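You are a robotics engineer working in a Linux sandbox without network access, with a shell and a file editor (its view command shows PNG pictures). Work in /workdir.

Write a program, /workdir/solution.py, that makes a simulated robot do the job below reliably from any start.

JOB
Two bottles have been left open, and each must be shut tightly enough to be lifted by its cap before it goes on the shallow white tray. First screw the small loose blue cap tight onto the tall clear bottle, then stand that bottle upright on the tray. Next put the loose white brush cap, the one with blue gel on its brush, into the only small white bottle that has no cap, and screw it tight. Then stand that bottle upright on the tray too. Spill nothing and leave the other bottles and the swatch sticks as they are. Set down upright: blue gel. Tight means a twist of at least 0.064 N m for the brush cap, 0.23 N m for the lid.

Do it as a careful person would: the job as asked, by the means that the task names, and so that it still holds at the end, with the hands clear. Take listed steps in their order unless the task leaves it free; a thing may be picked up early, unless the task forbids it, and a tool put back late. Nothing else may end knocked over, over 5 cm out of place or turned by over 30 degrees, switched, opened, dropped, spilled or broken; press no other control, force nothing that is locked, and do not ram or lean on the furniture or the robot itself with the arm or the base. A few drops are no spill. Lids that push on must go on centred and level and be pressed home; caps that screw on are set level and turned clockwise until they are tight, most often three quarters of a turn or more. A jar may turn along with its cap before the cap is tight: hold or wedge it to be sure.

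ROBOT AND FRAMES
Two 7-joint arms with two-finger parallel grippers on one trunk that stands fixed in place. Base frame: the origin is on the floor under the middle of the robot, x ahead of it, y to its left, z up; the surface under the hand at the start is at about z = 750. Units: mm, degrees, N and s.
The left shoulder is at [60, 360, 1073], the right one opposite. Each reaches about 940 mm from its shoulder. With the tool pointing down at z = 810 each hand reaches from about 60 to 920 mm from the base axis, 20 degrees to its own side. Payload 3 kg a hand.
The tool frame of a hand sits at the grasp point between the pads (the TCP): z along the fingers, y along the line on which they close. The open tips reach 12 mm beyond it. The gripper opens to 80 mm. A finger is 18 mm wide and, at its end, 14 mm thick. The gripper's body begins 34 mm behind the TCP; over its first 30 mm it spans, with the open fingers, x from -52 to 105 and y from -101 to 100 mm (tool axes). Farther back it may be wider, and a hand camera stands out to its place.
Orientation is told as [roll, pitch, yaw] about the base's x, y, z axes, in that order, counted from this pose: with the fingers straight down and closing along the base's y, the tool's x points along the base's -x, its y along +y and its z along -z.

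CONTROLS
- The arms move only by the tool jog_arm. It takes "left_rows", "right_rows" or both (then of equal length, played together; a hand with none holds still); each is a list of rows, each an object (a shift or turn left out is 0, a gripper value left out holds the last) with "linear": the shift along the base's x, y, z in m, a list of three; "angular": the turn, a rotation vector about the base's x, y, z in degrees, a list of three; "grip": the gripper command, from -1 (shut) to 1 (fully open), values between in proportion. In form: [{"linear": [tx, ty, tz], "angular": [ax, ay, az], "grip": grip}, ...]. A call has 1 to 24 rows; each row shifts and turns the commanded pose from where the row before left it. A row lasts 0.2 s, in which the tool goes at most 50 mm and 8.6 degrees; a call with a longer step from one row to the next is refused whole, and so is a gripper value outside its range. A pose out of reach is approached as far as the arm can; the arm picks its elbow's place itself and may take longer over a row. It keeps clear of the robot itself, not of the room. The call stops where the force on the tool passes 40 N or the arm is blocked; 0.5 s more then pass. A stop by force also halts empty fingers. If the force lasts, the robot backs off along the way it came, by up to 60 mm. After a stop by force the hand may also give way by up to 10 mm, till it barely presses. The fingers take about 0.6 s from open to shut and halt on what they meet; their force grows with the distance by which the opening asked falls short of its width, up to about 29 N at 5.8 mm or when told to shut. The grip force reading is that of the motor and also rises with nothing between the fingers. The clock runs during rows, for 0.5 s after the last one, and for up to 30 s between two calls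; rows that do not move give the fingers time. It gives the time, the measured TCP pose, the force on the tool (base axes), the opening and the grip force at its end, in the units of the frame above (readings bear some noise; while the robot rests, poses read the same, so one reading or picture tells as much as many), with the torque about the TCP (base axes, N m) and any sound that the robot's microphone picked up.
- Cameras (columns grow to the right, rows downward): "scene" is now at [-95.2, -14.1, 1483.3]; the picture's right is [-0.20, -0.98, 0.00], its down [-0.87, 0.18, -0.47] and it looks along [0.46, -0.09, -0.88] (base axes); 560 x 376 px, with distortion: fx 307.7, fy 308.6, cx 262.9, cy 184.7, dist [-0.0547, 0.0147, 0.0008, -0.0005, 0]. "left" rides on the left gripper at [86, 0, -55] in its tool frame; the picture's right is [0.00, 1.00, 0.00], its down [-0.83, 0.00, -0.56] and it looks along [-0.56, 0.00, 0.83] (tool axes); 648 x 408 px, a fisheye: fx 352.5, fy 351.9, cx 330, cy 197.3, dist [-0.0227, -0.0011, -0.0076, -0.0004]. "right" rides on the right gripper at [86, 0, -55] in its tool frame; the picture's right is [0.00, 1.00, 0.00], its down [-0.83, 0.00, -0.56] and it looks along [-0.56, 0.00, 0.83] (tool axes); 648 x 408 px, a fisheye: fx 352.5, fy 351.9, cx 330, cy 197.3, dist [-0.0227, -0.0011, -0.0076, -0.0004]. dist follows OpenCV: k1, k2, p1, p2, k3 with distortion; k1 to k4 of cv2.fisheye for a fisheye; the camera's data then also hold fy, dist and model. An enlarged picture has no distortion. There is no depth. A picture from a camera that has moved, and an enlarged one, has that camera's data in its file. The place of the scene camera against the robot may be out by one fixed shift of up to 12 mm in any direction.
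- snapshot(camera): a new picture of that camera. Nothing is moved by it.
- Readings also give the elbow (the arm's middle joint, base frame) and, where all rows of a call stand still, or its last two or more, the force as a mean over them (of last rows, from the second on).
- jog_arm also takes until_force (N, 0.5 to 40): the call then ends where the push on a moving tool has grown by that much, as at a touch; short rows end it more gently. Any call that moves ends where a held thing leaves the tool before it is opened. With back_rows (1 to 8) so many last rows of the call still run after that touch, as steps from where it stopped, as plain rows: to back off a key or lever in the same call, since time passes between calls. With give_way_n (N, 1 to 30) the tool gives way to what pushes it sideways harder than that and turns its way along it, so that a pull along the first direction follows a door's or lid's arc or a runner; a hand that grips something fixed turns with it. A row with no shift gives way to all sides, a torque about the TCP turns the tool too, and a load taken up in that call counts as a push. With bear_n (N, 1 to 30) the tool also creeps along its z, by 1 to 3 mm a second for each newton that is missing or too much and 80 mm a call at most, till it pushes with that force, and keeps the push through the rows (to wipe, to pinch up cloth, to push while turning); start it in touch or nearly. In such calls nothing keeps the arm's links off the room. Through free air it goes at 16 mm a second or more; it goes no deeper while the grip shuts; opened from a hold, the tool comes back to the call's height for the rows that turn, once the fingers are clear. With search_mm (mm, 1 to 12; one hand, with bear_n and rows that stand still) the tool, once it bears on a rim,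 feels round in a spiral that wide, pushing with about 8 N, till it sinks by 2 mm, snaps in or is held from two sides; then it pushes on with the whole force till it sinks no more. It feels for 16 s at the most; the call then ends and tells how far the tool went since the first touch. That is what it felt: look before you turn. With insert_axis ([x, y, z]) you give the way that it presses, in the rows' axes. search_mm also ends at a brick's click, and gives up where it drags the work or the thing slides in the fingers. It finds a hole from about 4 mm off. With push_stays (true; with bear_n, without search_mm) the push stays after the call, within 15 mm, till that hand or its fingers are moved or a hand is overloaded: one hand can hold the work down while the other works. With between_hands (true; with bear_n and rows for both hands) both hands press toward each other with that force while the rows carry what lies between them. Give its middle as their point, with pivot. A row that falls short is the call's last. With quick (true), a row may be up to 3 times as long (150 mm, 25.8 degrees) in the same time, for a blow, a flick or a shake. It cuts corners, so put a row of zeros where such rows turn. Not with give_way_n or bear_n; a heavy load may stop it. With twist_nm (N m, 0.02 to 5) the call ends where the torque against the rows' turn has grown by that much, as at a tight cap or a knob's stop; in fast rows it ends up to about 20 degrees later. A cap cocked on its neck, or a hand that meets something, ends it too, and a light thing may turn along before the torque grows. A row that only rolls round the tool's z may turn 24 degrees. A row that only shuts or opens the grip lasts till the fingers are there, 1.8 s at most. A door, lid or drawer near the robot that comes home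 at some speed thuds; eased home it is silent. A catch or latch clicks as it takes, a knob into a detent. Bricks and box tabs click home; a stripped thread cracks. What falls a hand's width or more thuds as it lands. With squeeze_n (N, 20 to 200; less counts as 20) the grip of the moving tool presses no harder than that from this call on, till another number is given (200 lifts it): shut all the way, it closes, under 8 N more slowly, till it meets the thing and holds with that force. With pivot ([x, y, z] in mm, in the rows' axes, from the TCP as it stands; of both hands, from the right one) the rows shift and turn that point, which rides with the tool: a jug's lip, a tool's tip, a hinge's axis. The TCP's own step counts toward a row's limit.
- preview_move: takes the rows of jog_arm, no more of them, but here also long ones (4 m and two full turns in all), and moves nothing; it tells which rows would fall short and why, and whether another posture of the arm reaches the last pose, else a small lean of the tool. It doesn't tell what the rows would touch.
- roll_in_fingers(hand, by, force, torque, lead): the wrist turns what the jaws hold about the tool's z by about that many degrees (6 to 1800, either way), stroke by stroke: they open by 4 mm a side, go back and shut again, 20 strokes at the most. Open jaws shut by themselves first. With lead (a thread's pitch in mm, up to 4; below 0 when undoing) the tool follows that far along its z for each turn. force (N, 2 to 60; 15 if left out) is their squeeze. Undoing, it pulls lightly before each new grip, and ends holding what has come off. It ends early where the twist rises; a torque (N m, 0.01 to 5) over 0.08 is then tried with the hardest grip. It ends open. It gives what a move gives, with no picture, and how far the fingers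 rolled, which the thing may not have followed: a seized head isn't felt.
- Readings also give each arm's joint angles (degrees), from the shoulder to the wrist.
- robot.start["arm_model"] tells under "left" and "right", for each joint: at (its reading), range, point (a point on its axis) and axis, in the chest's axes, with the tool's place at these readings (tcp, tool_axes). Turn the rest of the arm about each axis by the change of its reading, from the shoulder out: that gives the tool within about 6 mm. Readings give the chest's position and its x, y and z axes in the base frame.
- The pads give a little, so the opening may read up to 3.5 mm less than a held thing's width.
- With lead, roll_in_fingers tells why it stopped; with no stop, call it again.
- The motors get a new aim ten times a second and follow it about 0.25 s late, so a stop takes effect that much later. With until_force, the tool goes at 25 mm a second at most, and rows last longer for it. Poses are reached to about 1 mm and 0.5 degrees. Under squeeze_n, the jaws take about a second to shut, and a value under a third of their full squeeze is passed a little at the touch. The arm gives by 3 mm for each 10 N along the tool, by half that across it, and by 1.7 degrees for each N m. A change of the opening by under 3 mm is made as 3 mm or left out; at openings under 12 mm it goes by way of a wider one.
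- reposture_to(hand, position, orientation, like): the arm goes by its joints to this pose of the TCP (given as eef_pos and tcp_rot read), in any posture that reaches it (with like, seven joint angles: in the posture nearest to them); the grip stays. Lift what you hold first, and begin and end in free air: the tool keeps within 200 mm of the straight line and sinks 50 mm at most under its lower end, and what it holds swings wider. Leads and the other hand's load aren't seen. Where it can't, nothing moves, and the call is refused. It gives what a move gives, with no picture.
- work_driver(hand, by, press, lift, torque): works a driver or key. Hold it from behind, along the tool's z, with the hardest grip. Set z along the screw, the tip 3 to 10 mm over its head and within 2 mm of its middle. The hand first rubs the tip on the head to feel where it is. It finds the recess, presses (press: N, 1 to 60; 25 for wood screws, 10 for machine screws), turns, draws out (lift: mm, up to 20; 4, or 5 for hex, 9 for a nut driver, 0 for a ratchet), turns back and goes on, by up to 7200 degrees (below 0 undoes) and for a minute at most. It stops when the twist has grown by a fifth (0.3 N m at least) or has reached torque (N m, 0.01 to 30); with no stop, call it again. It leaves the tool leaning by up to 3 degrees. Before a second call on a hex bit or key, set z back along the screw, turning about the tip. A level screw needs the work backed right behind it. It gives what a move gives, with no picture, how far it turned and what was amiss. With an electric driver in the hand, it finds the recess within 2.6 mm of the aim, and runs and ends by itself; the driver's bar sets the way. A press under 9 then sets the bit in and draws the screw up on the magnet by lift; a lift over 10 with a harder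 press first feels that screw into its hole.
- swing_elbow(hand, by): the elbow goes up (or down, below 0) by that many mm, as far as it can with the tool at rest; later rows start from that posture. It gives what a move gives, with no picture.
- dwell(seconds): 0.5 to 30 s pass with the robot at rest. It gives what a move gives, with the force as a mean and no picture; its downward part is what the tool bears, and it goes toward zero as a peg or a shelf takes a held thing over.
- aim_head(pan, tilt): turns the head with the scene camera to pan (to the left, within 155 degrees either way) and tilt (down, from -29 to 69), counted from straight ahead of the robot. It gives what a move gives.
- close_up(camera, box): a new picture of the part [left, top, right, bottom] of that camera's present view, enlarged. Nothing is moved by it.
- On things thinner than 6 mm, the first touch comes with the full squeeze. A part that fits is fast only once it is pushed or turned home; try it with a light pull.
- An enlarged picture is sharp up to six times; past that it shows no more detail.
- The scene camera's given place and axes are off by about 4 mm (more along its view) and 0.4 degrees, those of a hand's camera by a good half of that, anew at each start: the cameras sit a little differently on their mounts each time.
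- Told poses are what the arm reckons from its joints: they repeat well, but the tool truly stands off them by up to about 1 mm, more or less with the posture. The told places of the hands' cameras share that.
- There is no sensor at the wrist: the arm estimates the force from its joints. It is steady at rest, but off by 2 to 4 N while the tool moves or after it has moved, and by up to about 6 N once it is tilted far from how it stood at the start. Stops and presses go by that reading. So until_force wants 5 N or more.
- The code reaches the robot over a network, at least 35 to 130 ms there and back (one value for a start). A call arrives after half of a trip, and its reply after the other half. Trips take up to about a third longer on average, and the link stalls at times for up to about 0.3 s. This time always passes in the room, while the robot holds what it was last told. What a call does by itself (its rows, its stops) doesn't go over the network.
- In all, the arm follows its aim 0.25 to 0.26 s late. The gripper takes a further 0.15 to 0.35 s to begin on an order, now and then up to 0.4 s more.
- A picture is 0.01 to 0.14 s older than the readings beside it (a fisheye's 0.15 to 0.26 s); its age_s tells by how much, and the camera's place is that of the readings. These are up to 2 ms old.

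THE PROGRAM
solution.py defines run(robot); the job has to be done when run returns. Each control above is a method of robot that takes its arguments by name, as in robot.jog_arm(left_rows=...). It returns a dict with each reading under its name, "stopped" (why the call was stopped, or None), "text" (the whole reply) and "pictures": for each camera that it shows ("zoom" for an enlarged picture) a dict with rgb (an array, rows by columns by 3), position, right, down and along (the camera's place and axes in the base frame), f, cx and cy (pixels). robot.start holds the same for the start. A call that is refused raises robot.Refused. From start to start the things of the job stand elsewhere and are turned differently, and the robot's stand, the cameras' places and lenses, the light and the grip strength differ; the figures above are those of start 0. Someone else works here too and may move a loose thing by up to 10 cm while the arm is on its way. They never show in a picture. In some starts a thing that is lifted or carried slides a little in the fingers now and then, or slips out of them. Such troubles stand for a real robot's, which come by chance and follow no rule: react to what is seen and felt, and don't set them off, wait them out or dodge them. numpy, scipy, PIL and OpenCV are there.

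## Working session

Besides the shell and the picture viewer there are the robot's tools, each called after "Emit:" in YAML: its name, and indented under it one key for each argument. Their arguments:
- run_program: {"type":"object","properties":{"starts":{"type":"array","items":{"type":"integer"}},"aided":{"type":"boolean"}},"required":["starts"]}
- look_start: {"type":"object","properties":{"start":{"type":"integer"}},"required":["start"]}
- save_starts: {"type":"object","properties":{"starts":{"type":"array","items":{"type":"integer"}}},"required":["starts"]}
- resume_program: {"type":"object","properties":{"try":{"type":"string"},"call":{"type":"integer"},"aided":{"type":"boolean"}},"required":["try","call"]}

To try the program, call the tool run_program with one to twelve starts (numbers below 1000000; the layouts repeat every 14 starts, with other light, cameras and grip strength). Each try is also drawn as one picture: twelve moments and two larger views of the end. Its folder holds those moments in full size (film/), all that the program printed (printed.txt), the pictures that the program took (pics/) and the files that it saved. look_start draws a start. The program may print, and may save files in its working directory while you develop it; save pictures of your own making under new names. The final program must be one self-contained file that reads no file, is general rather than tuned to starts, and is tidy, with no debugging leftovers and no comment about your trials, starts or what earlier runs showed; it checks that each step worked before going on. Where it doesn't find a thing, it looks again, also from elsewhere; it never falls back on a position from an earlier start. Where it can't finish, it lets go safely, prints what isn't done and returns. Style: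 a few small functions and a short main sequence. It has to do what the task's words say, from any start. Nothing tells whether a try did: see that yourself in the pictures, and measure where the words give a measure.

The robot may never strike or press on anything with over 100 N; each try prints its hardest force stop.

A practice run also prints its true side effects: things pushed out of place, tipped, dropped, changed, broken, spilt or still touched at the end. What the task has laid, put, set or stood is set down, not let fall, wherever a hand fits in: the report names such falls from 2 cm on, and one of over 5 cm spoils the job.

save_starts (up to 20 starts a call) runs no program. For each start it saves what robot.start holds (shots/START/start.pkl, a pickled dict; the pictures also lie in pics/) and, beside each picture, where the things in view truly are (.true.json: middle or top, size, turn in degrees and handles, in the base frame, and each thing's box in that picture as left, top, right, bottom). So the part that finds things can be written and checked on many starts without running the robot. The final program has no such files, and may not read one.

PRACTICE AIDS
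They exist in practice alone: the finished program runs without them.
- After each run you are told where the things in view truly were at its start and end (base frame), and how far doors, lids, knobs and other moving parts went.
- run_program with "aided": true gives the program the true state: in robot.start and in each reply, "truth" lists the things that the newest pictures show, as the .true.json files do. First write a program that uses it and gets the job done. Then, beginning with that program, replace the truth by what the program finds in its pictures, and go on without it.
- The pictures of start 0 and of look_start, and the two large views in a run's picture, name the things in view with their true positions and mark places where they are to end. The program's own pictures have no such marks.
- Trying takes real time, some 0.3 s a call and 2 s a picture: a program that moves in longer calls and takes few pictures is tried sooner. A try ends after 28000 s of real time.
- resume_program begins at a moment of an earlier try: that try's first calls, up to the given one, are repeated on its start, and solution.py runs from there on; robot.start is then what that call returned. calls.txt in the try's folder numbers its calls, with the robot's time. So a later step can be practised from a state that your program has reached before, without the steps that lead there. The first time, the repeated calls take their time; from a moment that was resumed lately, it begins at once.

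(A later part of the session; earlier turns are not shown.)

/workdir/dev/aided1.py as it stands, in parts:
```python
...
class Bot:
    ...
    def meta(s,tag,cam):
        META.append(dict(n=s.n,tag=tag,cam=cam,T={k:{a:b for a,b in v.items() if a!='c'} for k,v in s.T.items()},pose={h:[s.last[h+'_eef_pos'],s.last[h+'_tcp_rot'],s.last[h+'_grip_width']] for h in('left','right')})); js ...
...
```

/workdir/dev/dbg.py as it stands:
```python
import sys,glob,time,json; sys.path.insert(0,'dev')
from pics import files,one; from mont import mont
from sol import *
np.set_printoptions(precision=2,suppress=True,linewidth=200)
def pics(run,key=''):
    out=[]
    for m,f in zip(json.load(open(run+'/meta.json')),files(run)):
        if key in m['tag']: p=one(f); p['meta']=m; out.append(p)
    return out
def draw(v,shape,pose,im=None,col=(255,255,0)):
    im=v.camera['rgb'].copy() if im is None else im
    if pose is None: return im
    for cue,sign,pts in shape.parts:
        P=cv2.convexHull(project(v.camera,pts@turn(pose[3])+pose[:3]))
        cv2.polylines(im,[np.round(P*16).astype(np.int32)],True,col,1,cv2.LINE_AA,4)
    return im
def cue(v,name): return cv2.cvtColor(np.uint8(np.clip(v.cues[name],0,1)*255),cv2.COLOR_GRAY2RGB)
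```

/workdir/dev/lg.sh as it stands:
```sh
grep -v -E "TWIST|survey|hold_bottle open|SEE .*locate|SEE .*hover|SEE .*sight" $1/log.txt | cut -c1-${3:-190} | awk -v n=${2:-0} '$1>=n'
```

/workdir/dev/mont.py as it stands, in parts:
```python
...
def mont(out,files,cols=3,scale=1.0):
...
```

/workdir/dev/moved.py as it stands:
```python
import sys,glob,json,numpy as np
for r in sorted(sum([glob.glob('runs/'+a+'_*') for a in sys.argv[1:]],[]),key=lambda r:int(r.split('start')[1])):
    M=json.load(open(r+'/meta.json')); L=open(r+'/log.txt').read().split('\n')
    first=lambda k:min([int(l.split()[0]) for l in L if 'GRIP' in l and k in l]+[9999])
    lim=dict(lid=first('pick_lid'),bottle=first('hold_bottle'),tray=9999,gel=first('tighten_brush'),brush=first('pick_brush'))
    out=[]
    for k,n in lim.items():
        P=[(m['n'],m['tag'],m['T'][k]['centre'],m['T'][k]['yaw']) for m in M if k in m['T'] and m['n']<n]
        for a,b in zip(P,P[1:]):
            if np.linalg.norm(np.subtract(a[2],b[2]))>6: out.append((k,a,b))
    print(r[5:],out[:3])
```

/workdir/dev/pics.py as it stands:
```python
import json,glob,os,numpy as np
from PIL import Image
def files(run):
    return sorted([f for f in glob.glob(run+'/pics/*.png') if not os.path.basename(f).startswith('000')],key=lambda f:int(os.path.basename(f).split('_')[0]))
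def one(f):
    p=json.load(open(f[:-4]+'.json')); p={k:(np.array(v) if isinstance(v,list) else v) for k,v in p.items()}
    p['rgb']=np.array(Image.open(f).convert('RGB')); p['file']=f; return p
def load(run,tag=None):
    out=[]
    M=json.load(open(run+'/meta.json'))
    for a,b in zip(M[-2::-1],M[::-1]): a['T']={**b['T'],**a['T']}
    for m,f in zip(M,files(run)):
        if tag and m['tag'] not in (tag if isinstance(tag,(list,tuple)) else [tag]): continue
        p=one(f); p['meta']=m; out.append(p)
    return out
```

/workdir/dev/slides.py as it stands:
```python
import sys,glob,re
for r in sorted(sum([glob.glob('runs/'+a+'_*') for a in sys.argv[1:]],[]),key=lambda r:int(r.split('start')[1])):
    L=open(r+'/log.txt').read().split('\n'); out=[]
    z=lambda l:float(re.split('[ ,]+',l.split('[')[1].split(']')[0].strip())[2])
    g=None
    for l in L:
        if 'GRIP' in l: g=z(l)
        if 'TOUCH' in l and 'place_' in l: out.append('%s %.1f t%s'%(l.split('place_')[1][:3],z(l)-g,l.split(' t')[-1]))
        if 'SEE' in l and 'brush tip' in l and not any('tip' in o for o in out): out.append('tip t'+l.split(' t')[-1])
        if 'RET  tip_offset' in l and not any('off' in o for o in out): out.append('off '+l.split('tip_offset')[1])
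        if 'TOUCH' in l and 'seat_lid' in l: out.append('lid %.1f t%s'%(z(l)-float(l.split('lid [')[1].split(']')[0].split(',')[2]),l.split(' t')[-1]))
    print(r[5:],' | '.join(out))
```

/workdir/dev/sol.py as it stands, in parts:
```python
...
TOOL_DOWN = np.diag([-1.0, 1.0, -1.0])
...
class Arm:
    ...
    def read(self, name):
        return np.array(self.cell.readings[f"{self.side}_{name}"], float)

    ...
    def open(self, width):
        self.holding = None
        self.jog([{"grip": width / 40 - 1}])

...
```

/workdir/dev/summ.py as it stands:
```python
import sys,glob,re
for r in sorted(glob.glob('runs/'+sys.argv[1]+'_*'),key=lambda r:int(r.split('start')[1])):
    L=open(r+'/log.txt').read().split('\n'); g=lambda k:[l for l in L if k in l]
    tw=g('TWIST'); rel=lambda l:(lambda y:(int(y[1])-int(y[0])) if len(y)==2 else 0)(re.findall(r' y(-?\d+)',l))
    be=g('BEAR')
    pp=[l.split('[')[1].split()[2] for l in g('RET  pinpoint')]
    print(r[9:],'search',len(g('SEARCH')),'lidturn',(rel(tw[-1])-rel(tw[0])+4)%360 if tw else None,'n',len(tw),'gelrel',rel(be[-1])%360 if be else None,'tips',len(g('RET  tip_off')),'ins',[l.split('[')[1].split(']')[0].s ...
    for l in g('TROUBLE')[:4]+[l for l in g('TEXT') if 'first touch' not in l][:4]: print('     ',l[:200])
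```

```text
truly, at the start (base frame, mm): cleanser refill bottle middle [272.0, 0.0, 824.0], turned 96.0 degrees; white swatch tray middle [336.0, -210.0, 756.0], turned -163.0 degrees; blue gel bottle middle [604.0, 211.0, 777.0], turned -4.0 degrees; remover dispenser lid middle [642.0, -175.0, 850.0], turned to 0.0 degrees (shut 0.0, open 125.0); cleanser dispenser lid middle [632.0, -75.0, 850.0], turned to 0.0 degrees (shut 0.0, open 125.0); remover dispenser middle [645.0, -175.0, 800.0], turned -90.0 degrees; cleanser dispenser middle [635.0, -75.0, 800.0], turned -90.0 degrees; glass brush dish middle [555.0, -215.0, 768.0], turned -90.0 degrees; mixer cup middle [785.0, -110.0, 816.0], slid to -0.0 (shut 0.0, open 4.0); drill switch middle [485.0, -259.0, 773.0], slid to 0.0 (shut 0.0, open 7.0); buffing block middle [545.0, -310.0, 762.0], turned -86.0 degrees; mixer switch middle [743.0, -110.0, 785.0], turned to -12.0 degrees (shut -12.0, open 12.0); nail art brush middle [597.0, -303.0, 754.0], turned -87.0 degrees; nail drill middle [485.0, -270.0, 760.0], turned -90.0 degrees; tips drawer middle [886.0, -301.0, 878.0], slid to 0.0 (shut 0.0, open 115.0); lint-free wipe middle [489.0, -141.0, 750.0], its own corners [[461.0, -106.0, 750.0], [455.0, -168.0, 751.0], [517.0, -176.0, 750.0], [523.0, -114.0, 751.0]], 100% lying open
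truly, at the end (base frame, mm): cleanser refill bottle middle [293.0, -224.0, 828.0], turned 95.0 degrees; white swatch tray middle [336.0, -210.0, 756.0], turned -163.0 degrees; blue gel bottle middle [389.0, -198.0, 780.0], turned 57.0 degrees; ninety-nine second button middle [625.0, 559.0, 843.0], slid to -0.0 (shut 0.0, open 2.0); dusting brush middle [530.0, -450.0, 787.0], turned -90.0 degrees; sixty second button middle [625.0, 595.0, 843.0], slid to -0.0 (shut 0.0, open 2.0); thirty second button middle [625.0, 631.0, 843.0], slid to -0.0 (shut 0.0, open 2.0); emery board middle [465.0, -455.0, 752.0], turned -89.0 degrees; yellow swatch stick middle [545.0, 426.0, 753.0], turned 179.0 degrees; brush pot middle [615.0, -425.0, 793.0], turned -90.0 degrees; drill bit middle [485.0, -355.0, 760.0], turned to -0.0 degrees (shut 0.0, open 360.0); gel curing lamp middle [680.0, 595.0, 796.0], turned -90.0 degrees; curing lamp tray middle [657.0, 595.0, 762.0], slid to 0.0 (shut 0.0, open 125.0); brush cap middle [715.0, 405.0, 793.0], turned -102.0 degrees; lid middle [293.0, -224.0, 897.0], turned 152.0 degrees; buffing block middle [545.0, -310.0, 762.0], turned -86.0 degrees
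truly, parts that move: remover dispenser lid turns from 0 (shut) to 125 (open) degrees: 0 at the start, 0 to 0 on the way, 0 at the end; cleanser dispenser lid turns from 0 (shut) to 125 (open) degrees: 0 at the start, 0 to 0 on the way, 0 at the end; mixer cup slides from 0 (shut) to 4 (open) mm: -0 at the start, -0 to -0 on the way, -0 at the end; drill switch slides from 0 (shut) to 7 (open) mm: 0 at the start, 0 to 0 on the way, 0 at the end; mixer switch turns from -12 (shut) to 12 (open) degrees: -12 at the start, -12 to -12 on the way, -12 at the end; tips drawer slides from 0 (shut) to 115 (open) mm: 0 at the start, 0 to 0 on the way, 0 at the end; ninety-nine second button slides from 0 (shut) to 2 (open) mm: -0 at the start, -0 to -0 on the way, -0 at the end; sixty second button slides from 0 (shut) to 2 (open) mm: -0 at the start, -0 to -0 on the way, -0 at the end
Both bottles are shut and on the tray.

start 120: the program ran to its end; ended at 545 s after 427 calls; force stops 0; side effects: none; picture: runs/021_start120/film.png
truly, at the start (base frame, mm): cleanser refill bottle middle [380.0, -27.0, 824.0], turned -138.0 degrees; white swatch tray middle [314.0, -286.0, 756.0], turned -117.0 degrees; blue gel bottle middle [654.0, 211.0, 777.0], turned -4.0 degrees; remover dispenser lid middle [692.0, -175.0, 850.0], turned to 0.0 degrees (shut 0.0, open 125.0); drill switch middle [535.0, -259.0, 773.0], slid to 0.0 (shut 0.0, open 7.0); glass brush dish middle [605.0, -215.0, 768.0], turned -90.0 degrees; cleanser dispenser lid middle [682.0, -75.0, 850.0], turned to 0.0 degrees (shut 0.0, open 125.0); nail drill middle [535.0, -270.0, 760.0], turned -90.0 degrees; buffing block middle [595.0, -310.0, 762.0], turned -86.0 degrees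; remover dispenser middle [695.0, -175.0, 800.0], turned -90.0 degrees; brush cap middle [681.0, 154.0, 793.0], turned -117.0 degrees; nail art brush middle [647.0, -303.0, 754.0], turned -87.0 degrees; drill bit middle [535.0, -355.0, 760.0], turned to -0.0 degrees (shut 0.0, open 360.0); brush cap middle [725.0, 276.0, 793.0], turned -102.0 degrees; lint-free wipe middle [539.0, -141.0, 750.0], its own corners [[511.0, -106.0, 750.0], [505.0, -168.0, 751.0], [567.0, -176.0, 750.0], [573.0, -114.0, 751.0]], 100% lying open; cleanser dispenser middle [685.0, -75.0, 800.0], turned -90.0 degrees
truly, at the end (base frame, mm): cleanser refill bottle middle [292.0, -326.0, 828.0], turned -140.0 degrees; white swatch tray middle [314.0, -286.0, 756.0], turned -117.0 degrees; blue gel bottle middle [337.0, -238.0, 780.0], turned 62.0 degrees; lid middle [292.0, -326.0, 897.0], turned 129.0 degrees; dusting brush middle [580.0, -450.0, 787.0], turned -90.0 degrees; ninety-nine second button middle [675.0, 559.0, 843.0], slid to -0.0 (shut 0.0, open 2.0); emery board middle [515.0, -455.0, 752.0], turned -89.0 degrees; sixty second button middle [675.0, 595.0, 843.0], slid to -0.0 (shut 0.0, open 2.0); thirty second button middle [675.0, 631.0, 843.0], slid to -0.0 (shut 0.0, open 2.0); yellow swatch stick middle [595.0, 426.0, 753.0], turned 179.0 degrees; brush pot middle [665.0, -425.0, 793.0], turned -90.0 degrees; drill bit middle [535.0, -355.0, 760.0], turned to -0.0 degrees (shut 0.0, open 360.0); gel curing lamp middle [730.0, 595.0, 796.0], turned -90.0 degrees; buffing block middle [595.0, -310.0, 762.0], turned -86.0 degrees; curing lamp tray middle [707.0, 595.0, 762.0], slid to 0.0 (shut 0.0, open 125.0); brush cap middle [337.0, -238.0, 796.0], turned -77.0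 degrees
truly, parts that move: remover dispenser lid turns from 0 (shut) to 125 (open) degrees: 0 at the start, 0 to 0 on the way, 0 at the end; drill switch slides from 0 (shut) to 7 (open) mm: 0 at the start, 0 to 0 on the way, 0 at the end; cleanser dispenser lid turns from 0 (shut) to 125 (open) degrees: 0 at the start, 0 to 0 on the way, 0 at the end; drill bit turns from 0 (shut) to 360 (open) degrees: -0 at the start, -0 to -0 on the way, -0 at the end; ninety-nine second button slides from 0 (shut) to 2 (open) mm: -0 at the start, -0 to -0 on the way, -0 at the end; sixty second button slides from 0 (shut) to 2 (open) mm: -0 at the start, -0 to -0 on the way, -0 at the end; thirty second button slides from 0 (shut) to 2 (open) mm: -0 at the start, -0 to -0 on the way, -0 at the end; curing lamp tray slides from 0 (shut) to 125 (open) mm: 0 at the start, 0 to 0 on the way, 0 at the end
Both bottles are shut and on the tray.

start 121: the program ran to its end; ended at 547 s after 415 calls; force stops 0; side effects: none; picture: runs/021_start121/film.png
truly, at the start (base frame, mm): cleanser refill bottle middle [383.0, -39.0, 824.0], turned 39.0 degrees; white swatch tray middle [387.0, -210.0, 756.0], turned 100.0 degrees; blue gel bottle middle [704.0, 161.0, 777.0], turned -4.0 degrees; brush cap middle [775.0, 226.0, 793.0], turned -102.0 degrees; blue swatch stick middle [686.0, 242.0, 753.0], turned -119.0 degrees; brush cap middle [828.0, 290.0, 793.0], turned -100.0 degrees; brush cap middle [815.0, 355.0, 793.0], turned -102.0 degrees; yellow swatch stick middle [645.0, 376.0, 753.0], turned 179.0 degrees; brush cap middle [731.0, 104.0, 793.0], turned -117.0 degrees; brush cap middle [628.0, 176.0, 760.0], turned -47.0 degrees; ninety-nine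 second button middle [725.0, 509.0, 843.0], slid to -0.0 (shut 0.0, open 2.0); pink gel bottle middle [775.0, 226.0, 777.0], turned -102.0 degrees; light bar middle [965.0, 291.0, 1077.0], turned to 0.0 degrees (shut 0.0, open 40.0); flowered work mat middle [708.0, 170.0, 751.0], turned -90.0 degrees; green swatch stick middle [631.0, 137.0, 753.0], turned -177.0 degrees; remover dispenser lid middle [742.0, -225.0, 850.0], turned to 0.0 degrees (shut 0.0, open 125.0)
truly, at the end (base frame, mm): cleanser refill bottle middle [395.0, -257.0, 828.0], turned 36.0 degrees; white swatch tray middle [387.0, -210.0, 756.0], turned 100.0 degrees; blue gel bottle middle [376.0, -159.0, 780.0], turned 56.0 degrees; dusting brush middle [630.0, -500.0, 787.0], turned -90.0 degrees; emery board middle [565.0, -505.0, 752.0], turned -89.0 degrees; lid middle [395.0, -257.0, 897.0], turned 148.0 degrees; ninety-nine second button middle [725.0, 509.0, 843.0], slid to -0.0 (shut 0.0, open 2.0); drill bit middle [585.0, -405.0, 760.0], turned to -0.0 degrees (shut 0.0, open 360.0); sixty second button middle [725.0, 545.0, 843.0], slid to -0.0 (shut 0.0, open 2.0); thirty second button middle [725.0, 581.0, 843.0], slid to -0.0 (shut 0.0, open 2.0); brush pot middle [715.0, -475.0, 793.0], turned -90.0 degrees; yellow swatch stick middle [645.0, 376.0, 753.0], turned 179.0 degrees; drill switch middle [585.0, -309.0, 773.0], slid to 0.0 (shut 0.0, open 7.0); buffing block middle [645.0, -360.0, 762.0], turned -86.0 degrees; nail drill middle [585.0, -320.0, 760.0], turned -90.0 degrees
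truly, parts that move: ninety-nine second button slides from 0 (shut) to 2 (open) mm: -0 at the start, -0 to -0 on the way, -0 at the end; light bar turns from 0 (shut) to 40 (open) degrees: 0 at the start, 0 to 0 on the way, 0 at the end; remover dispenser lid turns from 0 (shut) to 125 (open) degrees: 0 at the start, 0 to 0 on the way, 0 at the end; cleanser dispenser lid turns from 0 (shut) to 125 (open) degrees: 0 at the start, 0 to 0 on the way, 0 at the end; drill switch slides from 0 (shut) to 7 (open) mm: 0 at the start, 0 to 0 on the way, 0 at the end; sixty second button slides from 0 (shut) to 2 (open) mm: -0 at the start, -0 to -0 on the way, -0 at the end; thirty second button slides from 0 (shut) to 2 (open) mm: -0 at the start, -0 to -0 on the way, -0 at the end; drill bit turns from 0 (shut) to 360 (open) degrees: -0 at the start, -0 to -0 on the way, -0 at the end
Both bottles are shut and on the tray.

start 122: the program ran to its end; ended at 547 s after 423 calls; force stops 0; side effects: none; picture: runs/021_start122/film.png
truly, at the start (base frame, mm): cleanser refill bottle middle [421.0, 64.0, 824.0], turned 111.0 degrees; white swatch tray middle [366.0, -94.0, 756.0], turned -93.0 degrees; blue gel bottle middle [654.0, 261.0, 777.0], turned -4.0 degrees; remover dispenser lid middle [692.0, -125.0, 850.0], turned to 0.0 degrees (shut 0.0, open 125.0); cleanser dispenser lid middle [682.0, -25.0, 850.0], turned to 0.0 degrees (shut 0.0, open 125.0); brush cap middle [578.0, 276.0, 760.0], turned -47.0 degrees; remover dispenser middle [695.0, -125.0, 800.0], turned -90.0 degrees; cleanser dispenser middle [685.0, -25.0, 800.0], turned -90.0 degrees; green swatch stick middle [581.0, 237.0, 753.0], turned -177.0 degrees; brush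 cap middle [681.0, 204.0, 793.0], turned -117.0 degrees; brush cap middle [725.0, 326.0, 793.0], turned -102.0 degrees; blue swatch stick middle [636.0, 342.0, 753.0], turned -119.0 degrees; yellow swatch stick middle [595.0, 476.0, 753.0], turned 179.0 degrees; glass brush dish middle [605.0, -165.0, 768.0], turned -90.0 degrees; flowered work mat middle [658.0, 270.0, 751.0], turned -90.0 degrees; drill switch middle [535.0, -209.0, 773.0], slid to 0.0 (shut 0.0, open 7.0)
truly, at the end (base frame, mm): cleanser refill bottle middle [360.0, -141.0, 828.0], turned 111.0 degrees; white swatch tray middle [366.0, -94.0, 756.0], turned -93.0 degrees; blue gel bottle middle [367.0, -43.0, 780.0], turned 58.0 degrees; dusting brush middle [580.0, -400.0, 787.0], turned -90.0 degrees; ninety-nine second button middle [675.0, 609.0, 843.0], slid to -0.0 (shut 0.0, open 2.0); yellow swatch stick middle [595.0, 476.0, 753.0], turned 179.0 degrees; emery board middle [515.0, -405.0, 752.0], turned -89.0 degrees; sixty second button middle [675.0, 645.0, 843.0], slid to -0.0 (shut 0.0, open 2.0); thirty second button middle [675.0, 681.0, 843.0], slid to -0.0 (shut 0.0, open 2.0); brush pot middle [665.0, -375.0, 793.0], turned -90.0 degrees; drill bit middle [535.0, -305.0, 760.0], turned to -0.0 degrees (shut 0.0, open 360.0); blue swatch stick middle [636.0, 342.0, 753.0], turned -119.0 degrees; brush cap middle [765.0, 455.0, 793.0], turned -102.0 degrees; brush cap middle [725.0, 326.0, 793.0], turned -102.0 degrees; gel curing lamp middle [730.0, 645.0, 796.0], turned -90.0 degrees; green swatch stick middle [578.0, 234.0, 753.0], turned 177.0 degrees
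truly, parts that move: remover dispenser lid turns from 0 (shut) to 125 (open) degrees: 0 at the start, 0 to 0 on the way, 0 at the end; cleanser dispenser lid turns from 0 (shut) to 125 (open) degrees: 0 at the start, 0 to 0 on the way, 0 at the end; drill switch slides from 0 (shut) to 7 (open) mm: 0 at the start, 0 to 0 on the way, 0 at the end; ninety-nine second button slides from 0 (shut) to 2 (open) mm: -0 at the start, -0 to -0 on the way, -0 at the end; sixty second button slides from 0 (shut) to 2 (open) mm: -0 at the start, -0 to -0 on the way, -0 at the end; thirty second button slides from 0 (shut) to 2 (open) mm: -0 at the start, -0 to -0 on the way, -0 at the end; drill bit turns from 0 (shut) to 360 (open) degrees: -0 at the start, -0 to -0 on the way, -0 at the end
Both bottles are shut and on the tray.

start 123: the program ran to its end; ended at 535 s after 418 calls; force stops 0; side effects: none; picture: runs/021_start123/film.png
truly, at the start (base frame, mm): cleanser refill bottle middle [445.0, 41.0, 824.0], turned -161.0 degrees; white swatch tray middle [364.0, -247.0, 756.0], turned 159.0 degrees; blue gel bottle middle [654.0, 261.0, 777.0], turned -4.0 degrees; brush cap middle [725.0, 326.0, 793.0], turned -102.0 degrees; brush cap middle [681.0, 204.0, 793.0], turned -117.0 degrees; brush cap middle [578.0, 276.0, 760.0], turned -47.0 degrees; remover dispenser lid middle [692.0, -125.0, 850.0], turned to 0.0 degrees (shut 0.0, open 125.0); drill switch middle [535.0, -209.0, 773.0], slid to 0.0 (shut 0.0, open 7.0); blue swatch stick middle [636.0, 342.0, 753.0], turned -119.0 degrees; green swatch stick middle [581.0, 237.0, 753.0], turned -177.0 degrees; nail drill middle [535.0, -220.0, 760.0], turned -90.0 degrees; flowered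 work mat middle [658.0, 270.0, 751.0], turned -90.0 degrees; cleanser dispenser lid middle [682.0, -25.0, 850.0], turned to 0.0 degrees (shut 0.0, open 125.0); brush cap middle [693.0, 151.0, 793.0], turned -50.0 degrees; brush cap middle [778.0, 390.0, 793.0], turned -100.0 degrees; pink gel bottle middle [725.0, 326.0, 777.0], turned -102.0 degrees
truly, at the end (base frame, mm): cleanser refill bottle middle [320.0, -229.0, 828.0], turned -161.0 degrees; white swatch tray middle [364.0, -247.0, 756.0], turned 159.0 degrees; blue gel bottle middle [415.0, -266.0, 780.0], turned 56.0 degrees; dusting brush middle [580.0, -400.0, 787.0], turned -90.0 degrees; ninety-nine second button middle [675.0, 609.0, 843.0], slid to -0.0 (shut 0.0, open 2.0); yellow swatch stick middle [595.0, 476.0, 753.0], turned 179.0 degrees; emery board middle [515.0, -405.0, 752.0], turned -89.0 degrees; sixty second button middle [675.0, 645.0, 843.0], slid to -0.0 (shut 0.0, open 2.0); thirty second button middle [675.0, 681.0, 843.0], slid to -0.0 (shut 0.0, open 2.0); brush cap middle [415.0, -266.0, 796.0], turned -94.0 degrees; lid middle [320.0, -229.0, 897.0], turned 106.0 degrees; brush pot middle [665.0, -375.0, 793.0], turned -90.0 degrees; drill bit middle [535.0, -305.0, 760.0], turned to -0.0 degrees (shut 0.0, open 360.0); blue swatch stick middle [636.0, 342.0, 753.0], turned -119.0 degrees; brush cap middle [765.0, 455.0, 793.0], turned -102.0 degrees; brush cap middle [725.0, 326.0, 793.0], turned -102.0 degrees
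truly, parts that move: remover dispenser lid turns from 0 (shut) to 125 (open) degrees: 0 at the start, 0 to 0 on the way, 0 at the end; drill switch slides from 0 (shut) to 7 (open) mm: 0 at the start, 0 to 0 on the way, 0 at the end; cleanser dispenser lid turns from 0 (shut) to 125 (open) degrees: 0 at the start, 0 to 0 on the way, 0 at the end; ninety-nine second button slides from 0 (shut) to 2 (open) mm: -0 at the start, -0 to -0 on the way, -0 at the end; drill bit turns from 0 (shut) to 360 (open) degrees: -0 at the start, -0 to -0 on the way, -0 at the end; sixty second button slides from 0 (shut) to 2 (open) mm: -0 at the start, -0 to -0 on the way, -0 at the end; thirty second button slides from 0 (shut) to 2 (open) mm: -0 at the start, -0 to -0 on the way, -0 at the end
Both bottles are shut and on the tray.

start 124: the program ran to its end; ended at 516 s after 416 calls; force stops 0; side effects: none; picture: runs/021_start124/film.png
truly, at the start (base frame, mm): cleanser refill bottle middle [361.0, 5.0, 824.0], turned -90.0 degrees; white swatch tray middle [304.0, -243.0, 756.0], turned 101.0 degrees; blue gel bottle middle [654.0, 261.0, 777.0], turned -4.0 degrees; remover dispenser lid middle [692.0, -125.0, 850.0], turned to 0.0 degrees (shut 0.0, open 125.0); remover dispenser middle [695.0, -125.0, 800.0], turned -90.0 degrees; cleanser dispenser lid middle [682.0, -25.0, 850.0], turned to 0.0 degrees (shut 0.0, open 125.0); drill switch middle [535.0, -209.0, 773.0], slid to 0.0 (shut 0.0, open 7.0); buffing block middle [595.0, -260.0, 762.0], turned -86.0 degrees; glass brush dish middle [605.0, -165.0, 768.0], turned -90.0 degrees; nail art brush middle [647.0, -253.0, 754.0], turned -87.0 degrees; nail drill middle [535.0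, -220.0, 760.0], turned -90.0 degrees; brush pot middle [665.0, -375.0, 793.0], turned -90.0 degrees; brush cap middle [725.0, 326.0, 793.0], turned -102.0 degrees; drill bit middle [535.0, -305.0, 760.0], turned to -0.0 degrees (shut 0.0, open 360.0); brush cap middle [578.0, 276.0, 760.0], turned -47.0 degrees; brush cap middle [681.0, 204.0, 793.0], turned -117.0 degrees
truly, at the end (base frame, mm): cleanser refill bottle middle [311.0, -287.0, 828.0], turned -89.0 degrees; white swatch tray middle [304.0, -243.0, 756.0], turned 101.0 degrees; blue gel bottle middle [293.0, -191.0, 780.0], turned 56.0 degrees; lid middle [311.0, -287.0, 898.0], turned 143.0 degrees; dusting brush middle [580.0, -400.0, 787.0], turned -90.0 degrees; ninety-nine second button middle [675.0, 609.0, 843.0], slid to -0.0 (shut 0.0, open 2.0); yellow swatch stick middle [595.0, 476.0, 753.0], turned 179.0 degrees; emery board middle [515.0, -405.0, 752.0], turned -89.0 degrees; sixty second button middle [675.0, 645.0, 843.0], slid to -0.0 (shut 0.0, open 2.0); thirty second button middle [675.0, 681.0, 843.0], slid to -0.0 (shut 0.0, open 2.0); brush pot middle [665.0, -375.0, 793.0], turned -90.0 degrees; drill bit middle [535.0, -305.0, 760.0], turned to -0.0 degrees (shut 0.0, open 360.0); blue swatch stick middle [636.0, 342.0, 753.0], turned -119.0 degrees; brush cap middle [765.0, 455.0, 793.0], turned -102.0 degrees; brush cap middle [725.0, 326.0, 793.0], turned -102.0 degrees; gel curing lamp middle [730.0, 645.0, 796.0], turned -90.0 degrees
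truly, parts that move: remover dispenser lid turns from 0 (shut) to 125 (open) degrees: 0 at the start, 0 to 0 on the way, 0 at the end; cleanser dispenser lid turns from 0 (shut) to 125 (open) degrees: 0 at the start, 0 to 0 on the way, 0 at the end; drill switch slides from 0 (shut) to 7 (open) mm: 0 at the start, 0 to 0 on the way, 0 at the end; drill bit turns from 0 (shut) to 360 (open) degrees: -0 at the start, -0 to -0 on the way, -0 at the end; ninety-nine second button slides from 0 (shut) to 2 (open) mm: -0 at the start, -0 to -0 on the way, -0 at the end; sixty second button slides from 0 (shut) to 2 (open) mm: -0 at the start, -0 to -0 on the way, -0 at the end; thirty second button slides from 0 (shut) to 2 (open) mm: -0 at the start, -0 to -0 on the way, -0 at the end; curing lamp tray slides from 0 (shut) to 125 (open) mm: 0 at the start, 0 to 0 on the way, 0 at the end
Both bottles are shut and on the tray.
```

```bash
cd /workdir; python3 dev/summ.py 021; python3 dev/moved.py 021 | grep -v '\[\]$'; python3 dev/slides.py 021; for s in 107 122 118; do grep -E "BEAR|GRIP (pick_brush|tighten_b)" runs/021_start$s/log.txt | cut -c1-170; done
```

```text
start107 search 1 lidturn 270 n 68 gelrel 161 tips 2 ins ['843.5', '826.0'] z 894.1 897.9 832.4 830.8 828.7 828.9 828.6 828.6 828.7 831.3 miss 0
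start114 search 1 lidturn 270 n 72 gelrel 150 tips 3 ins ['841.2', '813.7'] z 894. 897.7 832.3 830.4 828.8 828.4 828.2 828.4 828.2 830.8 miss 0
start115 search 0 lidturn 270 n 69 gelrel 150 tips 2 ins ['846.8', '819.8'] z 893.7 898. 832.5 830.7 828.7 828.5 828.4 828.7 828.6 828.5 831.2 miss 0
      387 487.6 TROUBLE place_gel_bottle a thing slipped out of the fingers
      387 487.6 TEXT jog_arm place_gel_bottle ['stopped in row 3 (left hand): the held thing left the tool; the commanded pose is now the measured one']
start116 search 1 lidturn 271 n 68 gelrel 149 tips 2 ins ['845.8', '819.3'] z 893.4 897.8 832.3 830.6 828.6 828.6 828.4 828.4 828.4 831.1 miss 0
start117 search 1 lidturn 267 n 69 gelrel 154 tips 2 ins ['843.3', '823.7'] z 893. 897.6 832. 830.1 828.3 828.2 828.1 828.1 828.4 831. miss 0
start118 search 1 lidturn 267 n 67 gelrel 149 tips 2 ins ['842.3', '815.9'] z 893.8 897.8 832.5 830.7 828.9 829.2 828.8 828.5 828.6 831.6 miss 0
start119 search 1 lidturn 271 n 68 gelrel 148 tips 2 ins ['840.8', '821.5'] z 893.3 897.3 836.2 832. 830.4 828.1 828.4 828.5 828.3 827.9 830.6 miss 0
start120 search 1 lidturn 270 n 68 gelrel 139 tips 2 ins ['842.4', '822.1'] z 893.7 897.8 836.3 832.7 830.5 828.8 828.4 828.5 828.5 828.7 831.8 miss 0
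start121 search 1 lidturn 270 n 69 gelrel 149 tips 2 ins ['843.4', '816.6'] z 893.1 897.1 832. 830.1 828.3 828.1 827.9 828. 828. 831. miss 0
start122 search 1 lidturn 265 n 67 gelrel 149 tips 2 ins ['841.9', '815.1'] z 894.3 898.4 832.9 831.3 829.4 829.2 829. 829. 828.9 831.7 miss 0
start123 search 1 lidturn 270 n 68 gelrel 149 tips 2 ins ['842.0', '814.8'] z 893.6 898. 832.7 830.4 828.5 828.6 828.7 828.6 828.7 831.5 miss 0
start124 search 0 lidturn 263 n 68 gelrel 150 tips 2 ins ['845.2', '819.9'] z 893.6 897.4 832.4 830.4 828.8 828.3 828. 828.5 828.6 831.5 miss 0
021_start107 [('gel', (275, 'insert_brush/tip_offset', [704.0, 161.0, 777.0], -4.0), (290, 'seat_brush/pinpoint/sights', [714.0, 156.0, 777.0], -13.0))]
021_start107 lid 6.3 t0 | cle 4.2 t0 | tip t1 | off  [-1.7  1.  18.4]  | gel 2.8 t0
021_start114 lid 6.4 t0 | cle 4.0 t0 | tip t1 | off  [ 1.   1.3 21.1]  | gel 2.7 t0
021_start115 lid 7.9 t0 | cle 3.9 t0 | tip t0 | off  [-1.7 -1.1 15.9]  | gel 2.9 t0
021_start116 lid 8.7 t0 | cle 4.1 t0 | tip t2 | off  [-0.6 -0.1 17.4]  | gel 3.0 t0
021_start117 lid 6.5 t0 | cle 4.0 t0 | tip t4 | off  [-0.3  2.3 18.3]  | gel 2.6 t0
021_start118 lid 8.3 t0 | cle 4.0 t0 | tip t2 | off  [-0.9  0.6 20.6]  | gel 2.5 t0
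021_start119 lid 6.3 t0 | cle 4.2 t0 | tip t1 | off  [ 1.9 -1.2 21.3]  | gel 2.6 t0
021_start120 lid 6.9 t0 | cle 4.4 t0 | tip t2 | off  [-0.3  1.8 21.1]  | gel 2.6 t0
021_start121 lid 6.8 t0 | cle 4.1 t0 | tip t2 | off  [-0.9  0.6 18.7]  | gel 2.6 t0
021_start122 lid 6.3 t0 | cle 3.9 t0 | tip t2 | off  [ 0.9 -0.1 20. ]  | gel 2.5 t0
021_start123 lid 6.3 t0 | cle 4.1 t0 | tip t1 | off  [ 1.6  0.  20.5]  | gel 3.1 t0
021_start124 lid 5.9 t0 | cle 3.9 t0 | tip t3 | off  [ 1.4  0.6 17.4]  | gel 2.9 t0
259 311.9 GRIP pick_brush [613.4 163.5 768.4] 17.3 35.0
297 365.6 GRIP tighten_brush [712.4 156.3 819.7] 18.1 35.4
298 370.9 BEAR 8 [714.3, 156.1, 818.6] [0.2, -1.7, 6.9] 0.02 | brush [714.0, 156.0, 796.0] y-135 t0 | gel [714.0, 156.0, 777.0] y-17 t0
299 375.9 BEAR 8 [714.2, 155.9, 817.4] [-0.6, -1.4, 7.2] 0.07 | brush [714.0, 156.0, 795.0] y96 t0 | gel [714.0, 156.0, 777.0] y-18 t0
313 391.6 GRIP tighten_brush [712.5 155.8 819.7] 17.8 34.4
314 396.9 BEAR 8 [714.0, 155.7, 818.5] [1.1, -0.3, 6.9] 0.12 | brush [714.0, 155.0, 794.0] y-45 t0 | gel [714.0, 155.0, 777.0] y-22 t0
315 401.9 BEAR 8 [713.5, 155.1, 817.4] [-0.6, -2.0, 9.7] 0.1 | brush [713.0, 155.0, 794.0] y-174 t0 | gel [713.0, 155.0, 777.0] y-30 t0
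327 415.9 GRIP tighten_brush [711.4 155.7 820. ] 17.8 35.2
328 420.7 BEAR 8 [715.2, 156.0, 819.5] [1.2, -1.5, 8.3] 0.03 | brush [715.0, 156.0, 794.0] y67 t0 | gel [715.0, 156.0, 777.0] y-146 t0
340 435.2 GRIP tighten_brush [714.1 157.5 819.3] 17.8 35.2
341 438.9 BEAR 15 [715.5, 155.7, 818.5] [-1.2, 0.1, 16.7] 0.13 | brush [715.0, 156.0, 793.0] y-22 t0 | gel [715.0, 156.0, 777.0] y139 t0
353 454.6 GRIP tighten_brush [713.4 156.4 819.6] 17.8 34.9
354 458.3 BEAR 28 [716.1, 154.0, 818.7] [-0.9, -3.2, 26.8] 0.15 | brush [716.0, 154.0, 793.0] y-110 t0 | gel [716.0, 154.0, 777.0] y51 t0
257 305.2 GRIP pick_brush [565.8 262.3 768.8] 17.4 32.0
300 366.2 GRIP tighten_brush [655.  260.  819.9] 18.1 32.3
301 371.7 BEAR 8 [655.6, 259.8, 818.3] [-0.2, 1.0, 8.5] 0.01 | brush [656.0, 260.0, 796.0] y-114 t1 | gel [656.0, 260.0, 777.0] y-11 t0
302 376.8 BEAR 8 [656.0, 259.9, 817.8] [-0.9, -0.9, 7.3] 0.08 | brush [656.0, 260.0, 795.0] y117 t0 | gel [656.0, 260.0, 777.0] y-13 t0
318 394.7 GRIP tighten_brush [657.3 258.6 818.9] 18.1 32.2
319 400.1 BEAR 8 [658.7, 258.9, 817.9] [-2.0, -0.7, 7.7] 0.02 | brush [659.0, 259.0, 794.0] y-24 t0 | gel [659.0, 259.0, 777.0] y-20 t0
320 405.1 BEAR 8 [658.9, 259.0, 816.8] [1.4, -1.5, 7.5] 0.04 | brush [659.0, 259.0, 794.0] y-153 t0 | gel [659.0, 259.0, 777.0] y-24 t0
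333 420.5 GRIP tighten_brush [660.4 257.7 819.7] 17.8 32.1
334 425.3 BEAR 8 [657.1, 258.5, 819.6] [-1.0, -2.2, 8.6] 0.02 | brush [657.0, 258.0, 794.0] y87 t0 | gel [657.0, 258.0, 777.0] y-137 t0
347 441.4 GRIP tighten_brush [658.2 257.6 820.1] 17.8 32.0
348 445.2 BEAR 15 [657.6, 258.5, 819.6] [-1.2, -2.2, 16.3] 0.02 | brush [658.0, 259.0, 793.0] y-2 t0 | gel [658.0, 259.0, 777.0] y147 t0
360 460.5 GRIP tighten_brush [659.4 258.  819.9] 17.8 32.3
361 464.3 BEAR 28 [659.0, 257.7, 819.2] [1.3, -3.1, 26.8] 0.11 | brush [659.0, 258.0, 793.0] y-91 t0 | gel [659.0, 258.0, 777.0] y58 t0
247 277.3 GRIP pick_brush [513.9 263.8 768.3] 17.3 41.8
291 337.0 GRIP tighten_brush [602.6 261.6 820. ] 18.0 41.9
292 342.4 BEAR 8 [603.5, 261.2, 818.7] [-0.6, -1.2, 9.1] -0.15 | brush [603.0, 261.0, 796.0] y-114 t0 | gel [603.0, 261.0, 777.0] y-6 t0
293 347.4 BEAR 8 [603.1, 261.0, 818.1] [1.1, 1.3, 9.5] -0.03 | brush [604.0, 261.0, 795.0] y117 t0 | gel [604.0, 261.0, 777.0] y-8 t0
304 360.9 GRIP tighten_brush [603.3 261.9 820.4] 17.9 42.3
305 366.3 BEAR 8 [603.0, 261.4, 819.4] [0.3, -0.6, 7.8] 0.08 | brush [603.0, 261.0, 794.0] y-24 t0 | gel [603.0, 261.0, 777.0] y-12 t0
306 371.3 BEAR 8 [602.8, 261.1, 818.5] [0.7, -1.0, 5.6] 0.11 | brush [603.0, 261.0, 794.0] y-153 t0 | gel [603.0, 261.0, 777.0] y-24 t0
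318 385.3 GRIP tighten_brush [602.1 261.2 819.6] 17.9 42.2
319 390.1 BEAR 8 [603.3, 261.1, 818.8] [0.1, 0.0, 8.1] 0.01 | brush [603.0, 261.0, 793.0] y87 t0 | gel [603.0, 261.0, 777.0] y-139 t0
335 407.5 GRIP tighten_brush [603.2 261.8 819.2] 17.9 42.3
336 411.2 BEAR 15 [604.0, 261.0, 818.8] [0.4, 0.0, 14.9] -0.04 | brush [603.0, 261.0, 793.0] y-2 t0 | gel [603.0, 261.0, 777.0] y144 t0
350 428.0 GRIP tighten_brush [602.9 262.5 819.8] 17.9 42.4
351 431.9 BEAR 28 [606.3, 260.4, 819.0] [0.3, -1.1, 28.7] 0.23 | brush [605.0, 261.0, 793.0] y-92 t0 | gel [605.0, 261.0, 777.0] y57 t0
```

```bash
cd /workdir; cat > dev/ins.py <<'E'
import sys; sys.path.insert(0,'dev')
from dbg import *
import re
from pics import files
for r in sorted(sum([glob.glob('runs/'+a+'_*') for a in sys.argv[1:]],[])):
    M=json.load(open(r+'/meta.json')); F=files(r); L=open(r+'/log.txt').read().split('\n')
    tc=[]
    for m,f in zip(M,F):
        if 'tip_offset' in m['tag'] and m['cam']=='left': tc.append(np.array(json.load(open(f[:-4]+'.json'))['position']))
    num=lambda l,i=1:np.array([float(x) for x in re.split('[ ,]+',l.split('[')[i].split(']')[0].strip())])
    off=[num(l) for l in L if 'RET  tip_off' in l]; T=[l for l in L if 'TOUCH insert' in l]
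    ax=Rotation.from_euler('yz',[-50,-48],degrees=True).as_matrix()@TOOL_DOWN
    print(r[5:],'corr',(tc[-1]-tc[0])[:2].round(1),'res',off[-1][:2],'d12',(num(T[-1])-num(T[-2])).round(1),'F',num(T[-1],2),T[-1].split('|')[1])
E
python3 dev/ins.py 019 020 021; sh dev/lg.sh runs/021_start107 274 170 | head -9
```

```text
019_start100 corr [-2.  -0.2] res [-0.2 -0.3] d12 [  0.3  -0.3 -26.9] F [-0.2 -0.5  2.5]  brush [654.0, 211.0, 798.0] y26 t1
019_start101 corr [ 0.  -0.3] res [ 0.1 -0.4] d12 [  0.    0.6 -26.9] F [-0.2 -3.7  1.2]  brush [655.0, 211.0, 798.0] y27 t2
019_start102 corr [-0.5  1. ] res [0.2 0. ] d12 [  0.1  -0.4 -26.7] F [ 0.6 -0.1  3.3]  brush [654.0, 210.0, 798.0] y27 t1
019_start103 corr [-1.1  1.2] res [-0.1  0.4] d12 [ -0.2   0.5 -26.1] F [-0.1  2.4 -1.2]  brush [654.0, 262.0, 798.0] y27 t1
019_start104 corr [-0.1 -1.5] res [ 0.  -0.3] d12 [  0.8   1.  -20.1] F [0.2 1.1 0.2]  brush [606.0, 261.0, 805.0] y27 t2
019_start105 corr [1.3 0.1] res [-0.3  0. ] d12 [ -0.2   0.2 -26.5] F [ 0.5 -0.4  1.9]  brush [605.0, 211.0, 798.0] y27 t2
020_start106 corr [ 0.  -1.1] res [0.1 0. ] d12 [ -0.6  -0.3 -27. ] F [-1.6 -1.5 -2.4]  brush [654.0, 210.0, 798.0] y27 t1
020_start107 corr [ 2.3 -2.3] res [0.3 0. ] d12 [ -0.3   0.2 -21.6] F [-0.3 -0.7  2.7]  brush [705.0, 160.0, 804.0] y26 t4
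020_start108 corr [-2.   0.2] res [0.  0.1] d12 [  1.   -0.3 -20.4] F [-3.6  1.1 -0.7]  brush [654.0, 260.0, 804.0] y27 t2
020_start109 corr [1.1 0.3] res [0.4 0. ] d12 [  0.3   1.1 -27.3] F [-1.2 -1.7  1.6]  brush [654.0, 261.0, 798.0] y27 t1
020_start110 corr [2.3 1. ] res [0.3 0.1] d12 [ -0.2   0.7 -26.9] F [ 0.8 -1.4  0.4]  brush [655.0, 261.0, 798.0] y27 t1
020_start111 corr [-0.7 -1.8] res [ 0.3 -0.2] d12 [  0.6   0.5 -26.6] F [ 0.   1.4 -0.4]  brush [704.0, 211.0, 798.0] y27 t1
020_start112 corr [-1.1  0.5] res [0.3 0.4] d12 [  0.5   0.6 -26.7] F [-1.8 -0.8  1.2]  brush [704.0, 261.0, 798.0] y27 t1
020_start113 corr [-0.8  0.8] res [-0.   0.3] d12 [  0.3  -0.2 -26.3] F [ 0.8  1.7 -1. ]  brush [704.0, 261.0, 798.0] y27 t1
021_start107 corr [ 2.  -1.2] res [ 0.3 -0.1] d12 [ -0.3  -0.2 -17.5] F [-0.2 -0.8  2.5]  brush [703.0, 161.0, 805.0] y27 t2
021_start114 corr [-1.1 -0.8] res [-0.2  0.6] d12 [  0.6   0.5 -27.5] F [-0.6 -0.1 -0.2]  brush [654.0, 212.0, 798.0] y26 t1
021_start115 corr [1.8 1. ] res [ 0.3 -0. ] d12 [  0.6   0.3 -27. ] F [-2.5 -0.2 -1.5]  brush [655.0, 210.0, 797.0] y26 t0
021_start116 corr [0.7 0. ] res [ 0.4 -0.1] d12 [  0.   -0.6 -26.5] F [0.  0.6 0. ]  brush [654.0, 211.0, 798.0] y27 t2
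021_start117 corr [-0.1 -2.1] res [-0.3 -0.1] d12 [  0.6   0.9 -19.6] F [-2.3 -0.3  2.2]  brush [655.0, 261.0, 805.0] y27 t4
021_start118 corr [ 1.3 -0.4] res [0.1 0.4] d12 [  0.7   0.1 -26.4] F [0.1 1.  4.8]  brush [605.0, 261.0, 798.0] y27 t2
021_start119 corr [-2.1  1.4] res [-0.2  0.1] d12 [  0.7  -0.3 -19.3] F [-2.6  0.3  0. ]  brush [606.0, 211.0, 805.0] y28 t1
021_start120 corr [ 0.5 -1.9] res [-0.   0.1] d12 [  0.8   1.3 -20.3] F [-1.3  0.1  1.2]  brush [655.0, 212.0, 805.0] y27 t2
021_start121 corr [ 1.1 -1.4] res [ 0.1 -0.5] d12 [  0.5   0.2 -26.8] F [-1.1  2.9  0.8]  brush [705.0, 161.0, 798.0] y27 t2
021_start122 corr [-1.2 -0.3] res [-0.  -0.1] d12 [  0.    0.5 -26.8] F [-0.8 -0.1 -2.1]  brush [654.0, 260.0, 798.0] y27 t1
021_start123 corr [-1.6 -0.2] res [ 0. -0.] d12 [ -0.2   0.3 -27.2] F [0.5 3.9 0. ]  brush [654.0, 261.0, 798.0] y27 t1
021_start124 corr [-1.4 -0.8] res [ 0.  -0.1] d12 [ -0.2  -0.2 -25.3] F [-1.1  1.8 -1.5]  brush [655.0, 260.0, 798.0] y26 t3
274 333.0 SEE  insert_brush/tip_offset open gel bottle 0.46 [702.2 161.8 798.    0. ] | gel [704.0, 161.0, 777.0] y-4 t0
274 333.0 SEE  insert_brush/tip_offset brush tip 0.36 [703.  162.1 819.7   0. ] | brush [704.0, 161.0, 847.0] y27 t1
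275 333.0 SEE  insert_brush/tip_offset open gel bottle 0.63 [702.7 161.5 797.6   0. ] | gel [704.0, 161.0, 777.0] y-4 t0
275 333.0 SEE  insert_brush/tip_offset brush tip 0.52 [704.4 159.9 812.6   0. ] | brush [704.0, 161.0, 847.0] y27 t1
275 333.0 RET  tip_offset [ 0.3 -0.1 15. ] 
276 336.3 TOUCH insert_brush False [698.5, 166.4, 843.5] [-1.2, -0.7, 2.9] | brush [703.0, 161.0, 825.0] y27 t1
277 338.8 TOUCH insert_brush True [698.2, 166.2, 826.0] [-0.2, -0.8, 2.5] | brush [703.0, 161.0, 805.0] y27 t2
293 359.3 RET  pinpoint [712.7 156.2 832.4   0. ] 
297 365.6 GRIP tighten_brush [712.4 156.3 819.7] 18.1 35.4
```

```bash
cd /workdir; cat > dev/ins2.py <<'E'
import sys; sys.path.insert(0,'dev')
from dbg import *
import re
from pics import files
R=[]
for r in sorted(sum([glob.glob('runs/'+a+'_*') for a in sys.argv[1:]],[])):
    M=json.load(open(r+'/meta.json')); F=files(r); L=open(r+'/log.txt').read().split('\n')
    tc=[]
    for m,f in zip(M,F):
        if 'tip_offset' in m['tag'] and m['cam']=='left': tc.append(np.array(json.load(open(f[:-4]+'.json'))['position'])); g=np.array(m['T']['gel']['centre'])
    num=lambda l,i=1:np.array([float(x) for x in re.split('[ ,]+',l.split('[')[i].split(']')[0].strip())])
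    off=[num(l) for l in L if 'RET  tip_off' in l]; T=[l for l in L if 'TOUCH insert' in l]
    held=[num(l) for l in L if 'RET  pick_brush' in l][-1]; neck=[num(l) for l in L if 'SEE' in l and 'hover open gel' in l][-1]
    ax=Rotation.from_euler('yz',[-50,-48],degrees=True).as_matrix()@TOOL_DOWN
    over=tc[-1]-ax@(86,0,-55)-off[-1]*(1,1,0); plumb=neck[:3]-ax@held; fin=num(T[-1]); e=num(T[-1],3)-g
    R.append(np.r_[(fin-over)[:2],(fin-plumb)[:2],e]); print(r[5:],R[-1].round(1))
R=np.array(R); A=np.vstack([np.c_[R[:,0],R[:,2],np.ones(len(R)),np.zeros(len(R))],np.c_[R[:,1],R[:,3],np.zeros(len(R)),np.ones(len(R))]]); b=np.r_[R[:,4],R[:,5]]
x=np.linalg.lstsq(A,b,rcond=None)[0]; print(x,(A@x-b).std())
E
python3 dev/ins2.py 019 020 021; python3 - <<'E'
import sys; sys.path.insert(0,'/workdir/dev')
from dbg import *
ims=[]
for s in (107,119):
    P=pics('runs/021_start%d'%s,'tip_offset'); ims+=[p['rgb'] for p in P[-2:]]
print(ims[0].shape); mont('dev/m1.png',ims,4,0.8)
E
```

```text
019_start100 [-1.7  0.4 -2.  -0.2  0.   0.  21. ]
019_start101 [ 0.3  1.9  1.  -0.4  1.   0.  21. ]
019_start102 [ 1.   0.9  0.1  0.5  0.  -1.  21. ]
019_start103 [-2.5  1.  -1.6  0.6  0.   1.  21. ]
019_start104 [-0.6 -0.4  0.3 -0.1  2.   0.  28. ]
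019_start105 [ 1.1  1.3  1.7  0.6  1.   0.  21. ]
020_start106 [-1.8 -1.8 -0.5 -2.   0.  -1.  21. ]
020_start107 [ 0.9 -0.3  2.6 -2.4  1.  -1.  27. ]
020_start108 [-0.9 -0.1 -1.5 -1.3  0.  -1.  27. ]
020_start109 [ 1.   2.4  0.8  0.9  0.   0.  21. ]
020_start110 [ 1.   2.1  1.5  1.4  1.   0.  21. ]
020_start111 [-1.1  0.5 -1.3 -0.8  0.   0.  21. ]
020_start112 [-1.   1.7 -0.8  1.   0.   0.  21. ]
020_start113 [-1.7  0.5 -0.8  0.5  0.   0.  21. ]
021_start107 [ 0.4  0.1  1.2 -1.3 -1.   0.  28. ]
021_start114 [-1.3  0.5 -0.4  0.3  0.   1.  21. ]
021_start115 [ 1.6  0.6  1.6  0.5  1.  -1.  20. ]
021_start116 [-0.2  1.6  0.1  0.4  0.   0.  21. ]
021_start117 [-0.6  0.2  0.7 -1.2  1.   0.  28. ]
021_start118 [ 0.7  0.2  1.4 -0.6  1.   0.  21. ]
021_start119 [ 0.4  1.6 -0.4  1.1  2.   0.  28. ]
021_start120 [-0.2  0.9  0.8 -0.3  1.   1.  28. ]
021_start121 [ 1.6  1.8  1.5 -0.4  1.   0.  21. ]
021_start122 [-2.   1.2 -0.9 -0.3  0.  -1.  21. ]
021_start123 [-2.3  0.4 -1.8 -0.1  0.   0.  21. ]
021_start124 [-2.   0.7 -1.2 -0.4  1.  -1.  21. ]
[ 0.05  0.19  0.5  -0.16] 0.5960995506754485
(648, 648, 3)
```

View /workdir/dev/m1.png

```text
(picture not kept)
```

```bash
cd /workdir; sed -n 277,292p runs/021_start107/calls.txt | tr '\n' ';'; cat > solution.py <<'E'
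import numpy as np
from scipy.spatial.transform import Rotation
def show(tag,o):
    print(tag,o.get('left_eef_pos'),o.get('left_ft_force'),o.get('left_grip_width'),[(t['name'][:8],t['centre'],t['tilt']) for t in o.get('truth',[]) if t['name'] in('blue gel bottle','brush cap') and abs(t['centre'][1]-160)<25])
def run(robot):
    show('start',robot.start)
    show('pic',robot.snapshot(camera='left'))
    show('dwell',robot.dwell(seconds=5))
    o=robot.jog_arm(left_rows=[{'grip':34/40-1}]); show('open',o)
    show('pic',robot.snapshot(camera='left'))
    z=-Rotation.from_euler('xyz',o['left_tcp_rot'],degrees=True).as_matrix()[:,2]
    for i in range(3): show('back',robot.jog_arm(left_rows=[{'linear':list(-z*0.0133)}]))
    show('pic',robot.snapshot(camera='left'))
E
```

```text
277 338.8 s jog_arm;278 339.7 s jog_arm;279 343.1 s jog_arm;280 343.9 s jog_arm;281 345.0 s jog_arm;282 346.2 s jog_arm;283 347.2 s jog_arm;284 348.4 s jog_arm;285 352.5 s jog_arm;286 353.7 s jog_arm;287 354.4 s jog_arm;288 355.2 s jog_arm;289 356.0 s jog_arm;290 356.4 s close_up;291 357.3 s jog_arm;292 359.3 s jog_arm;
```

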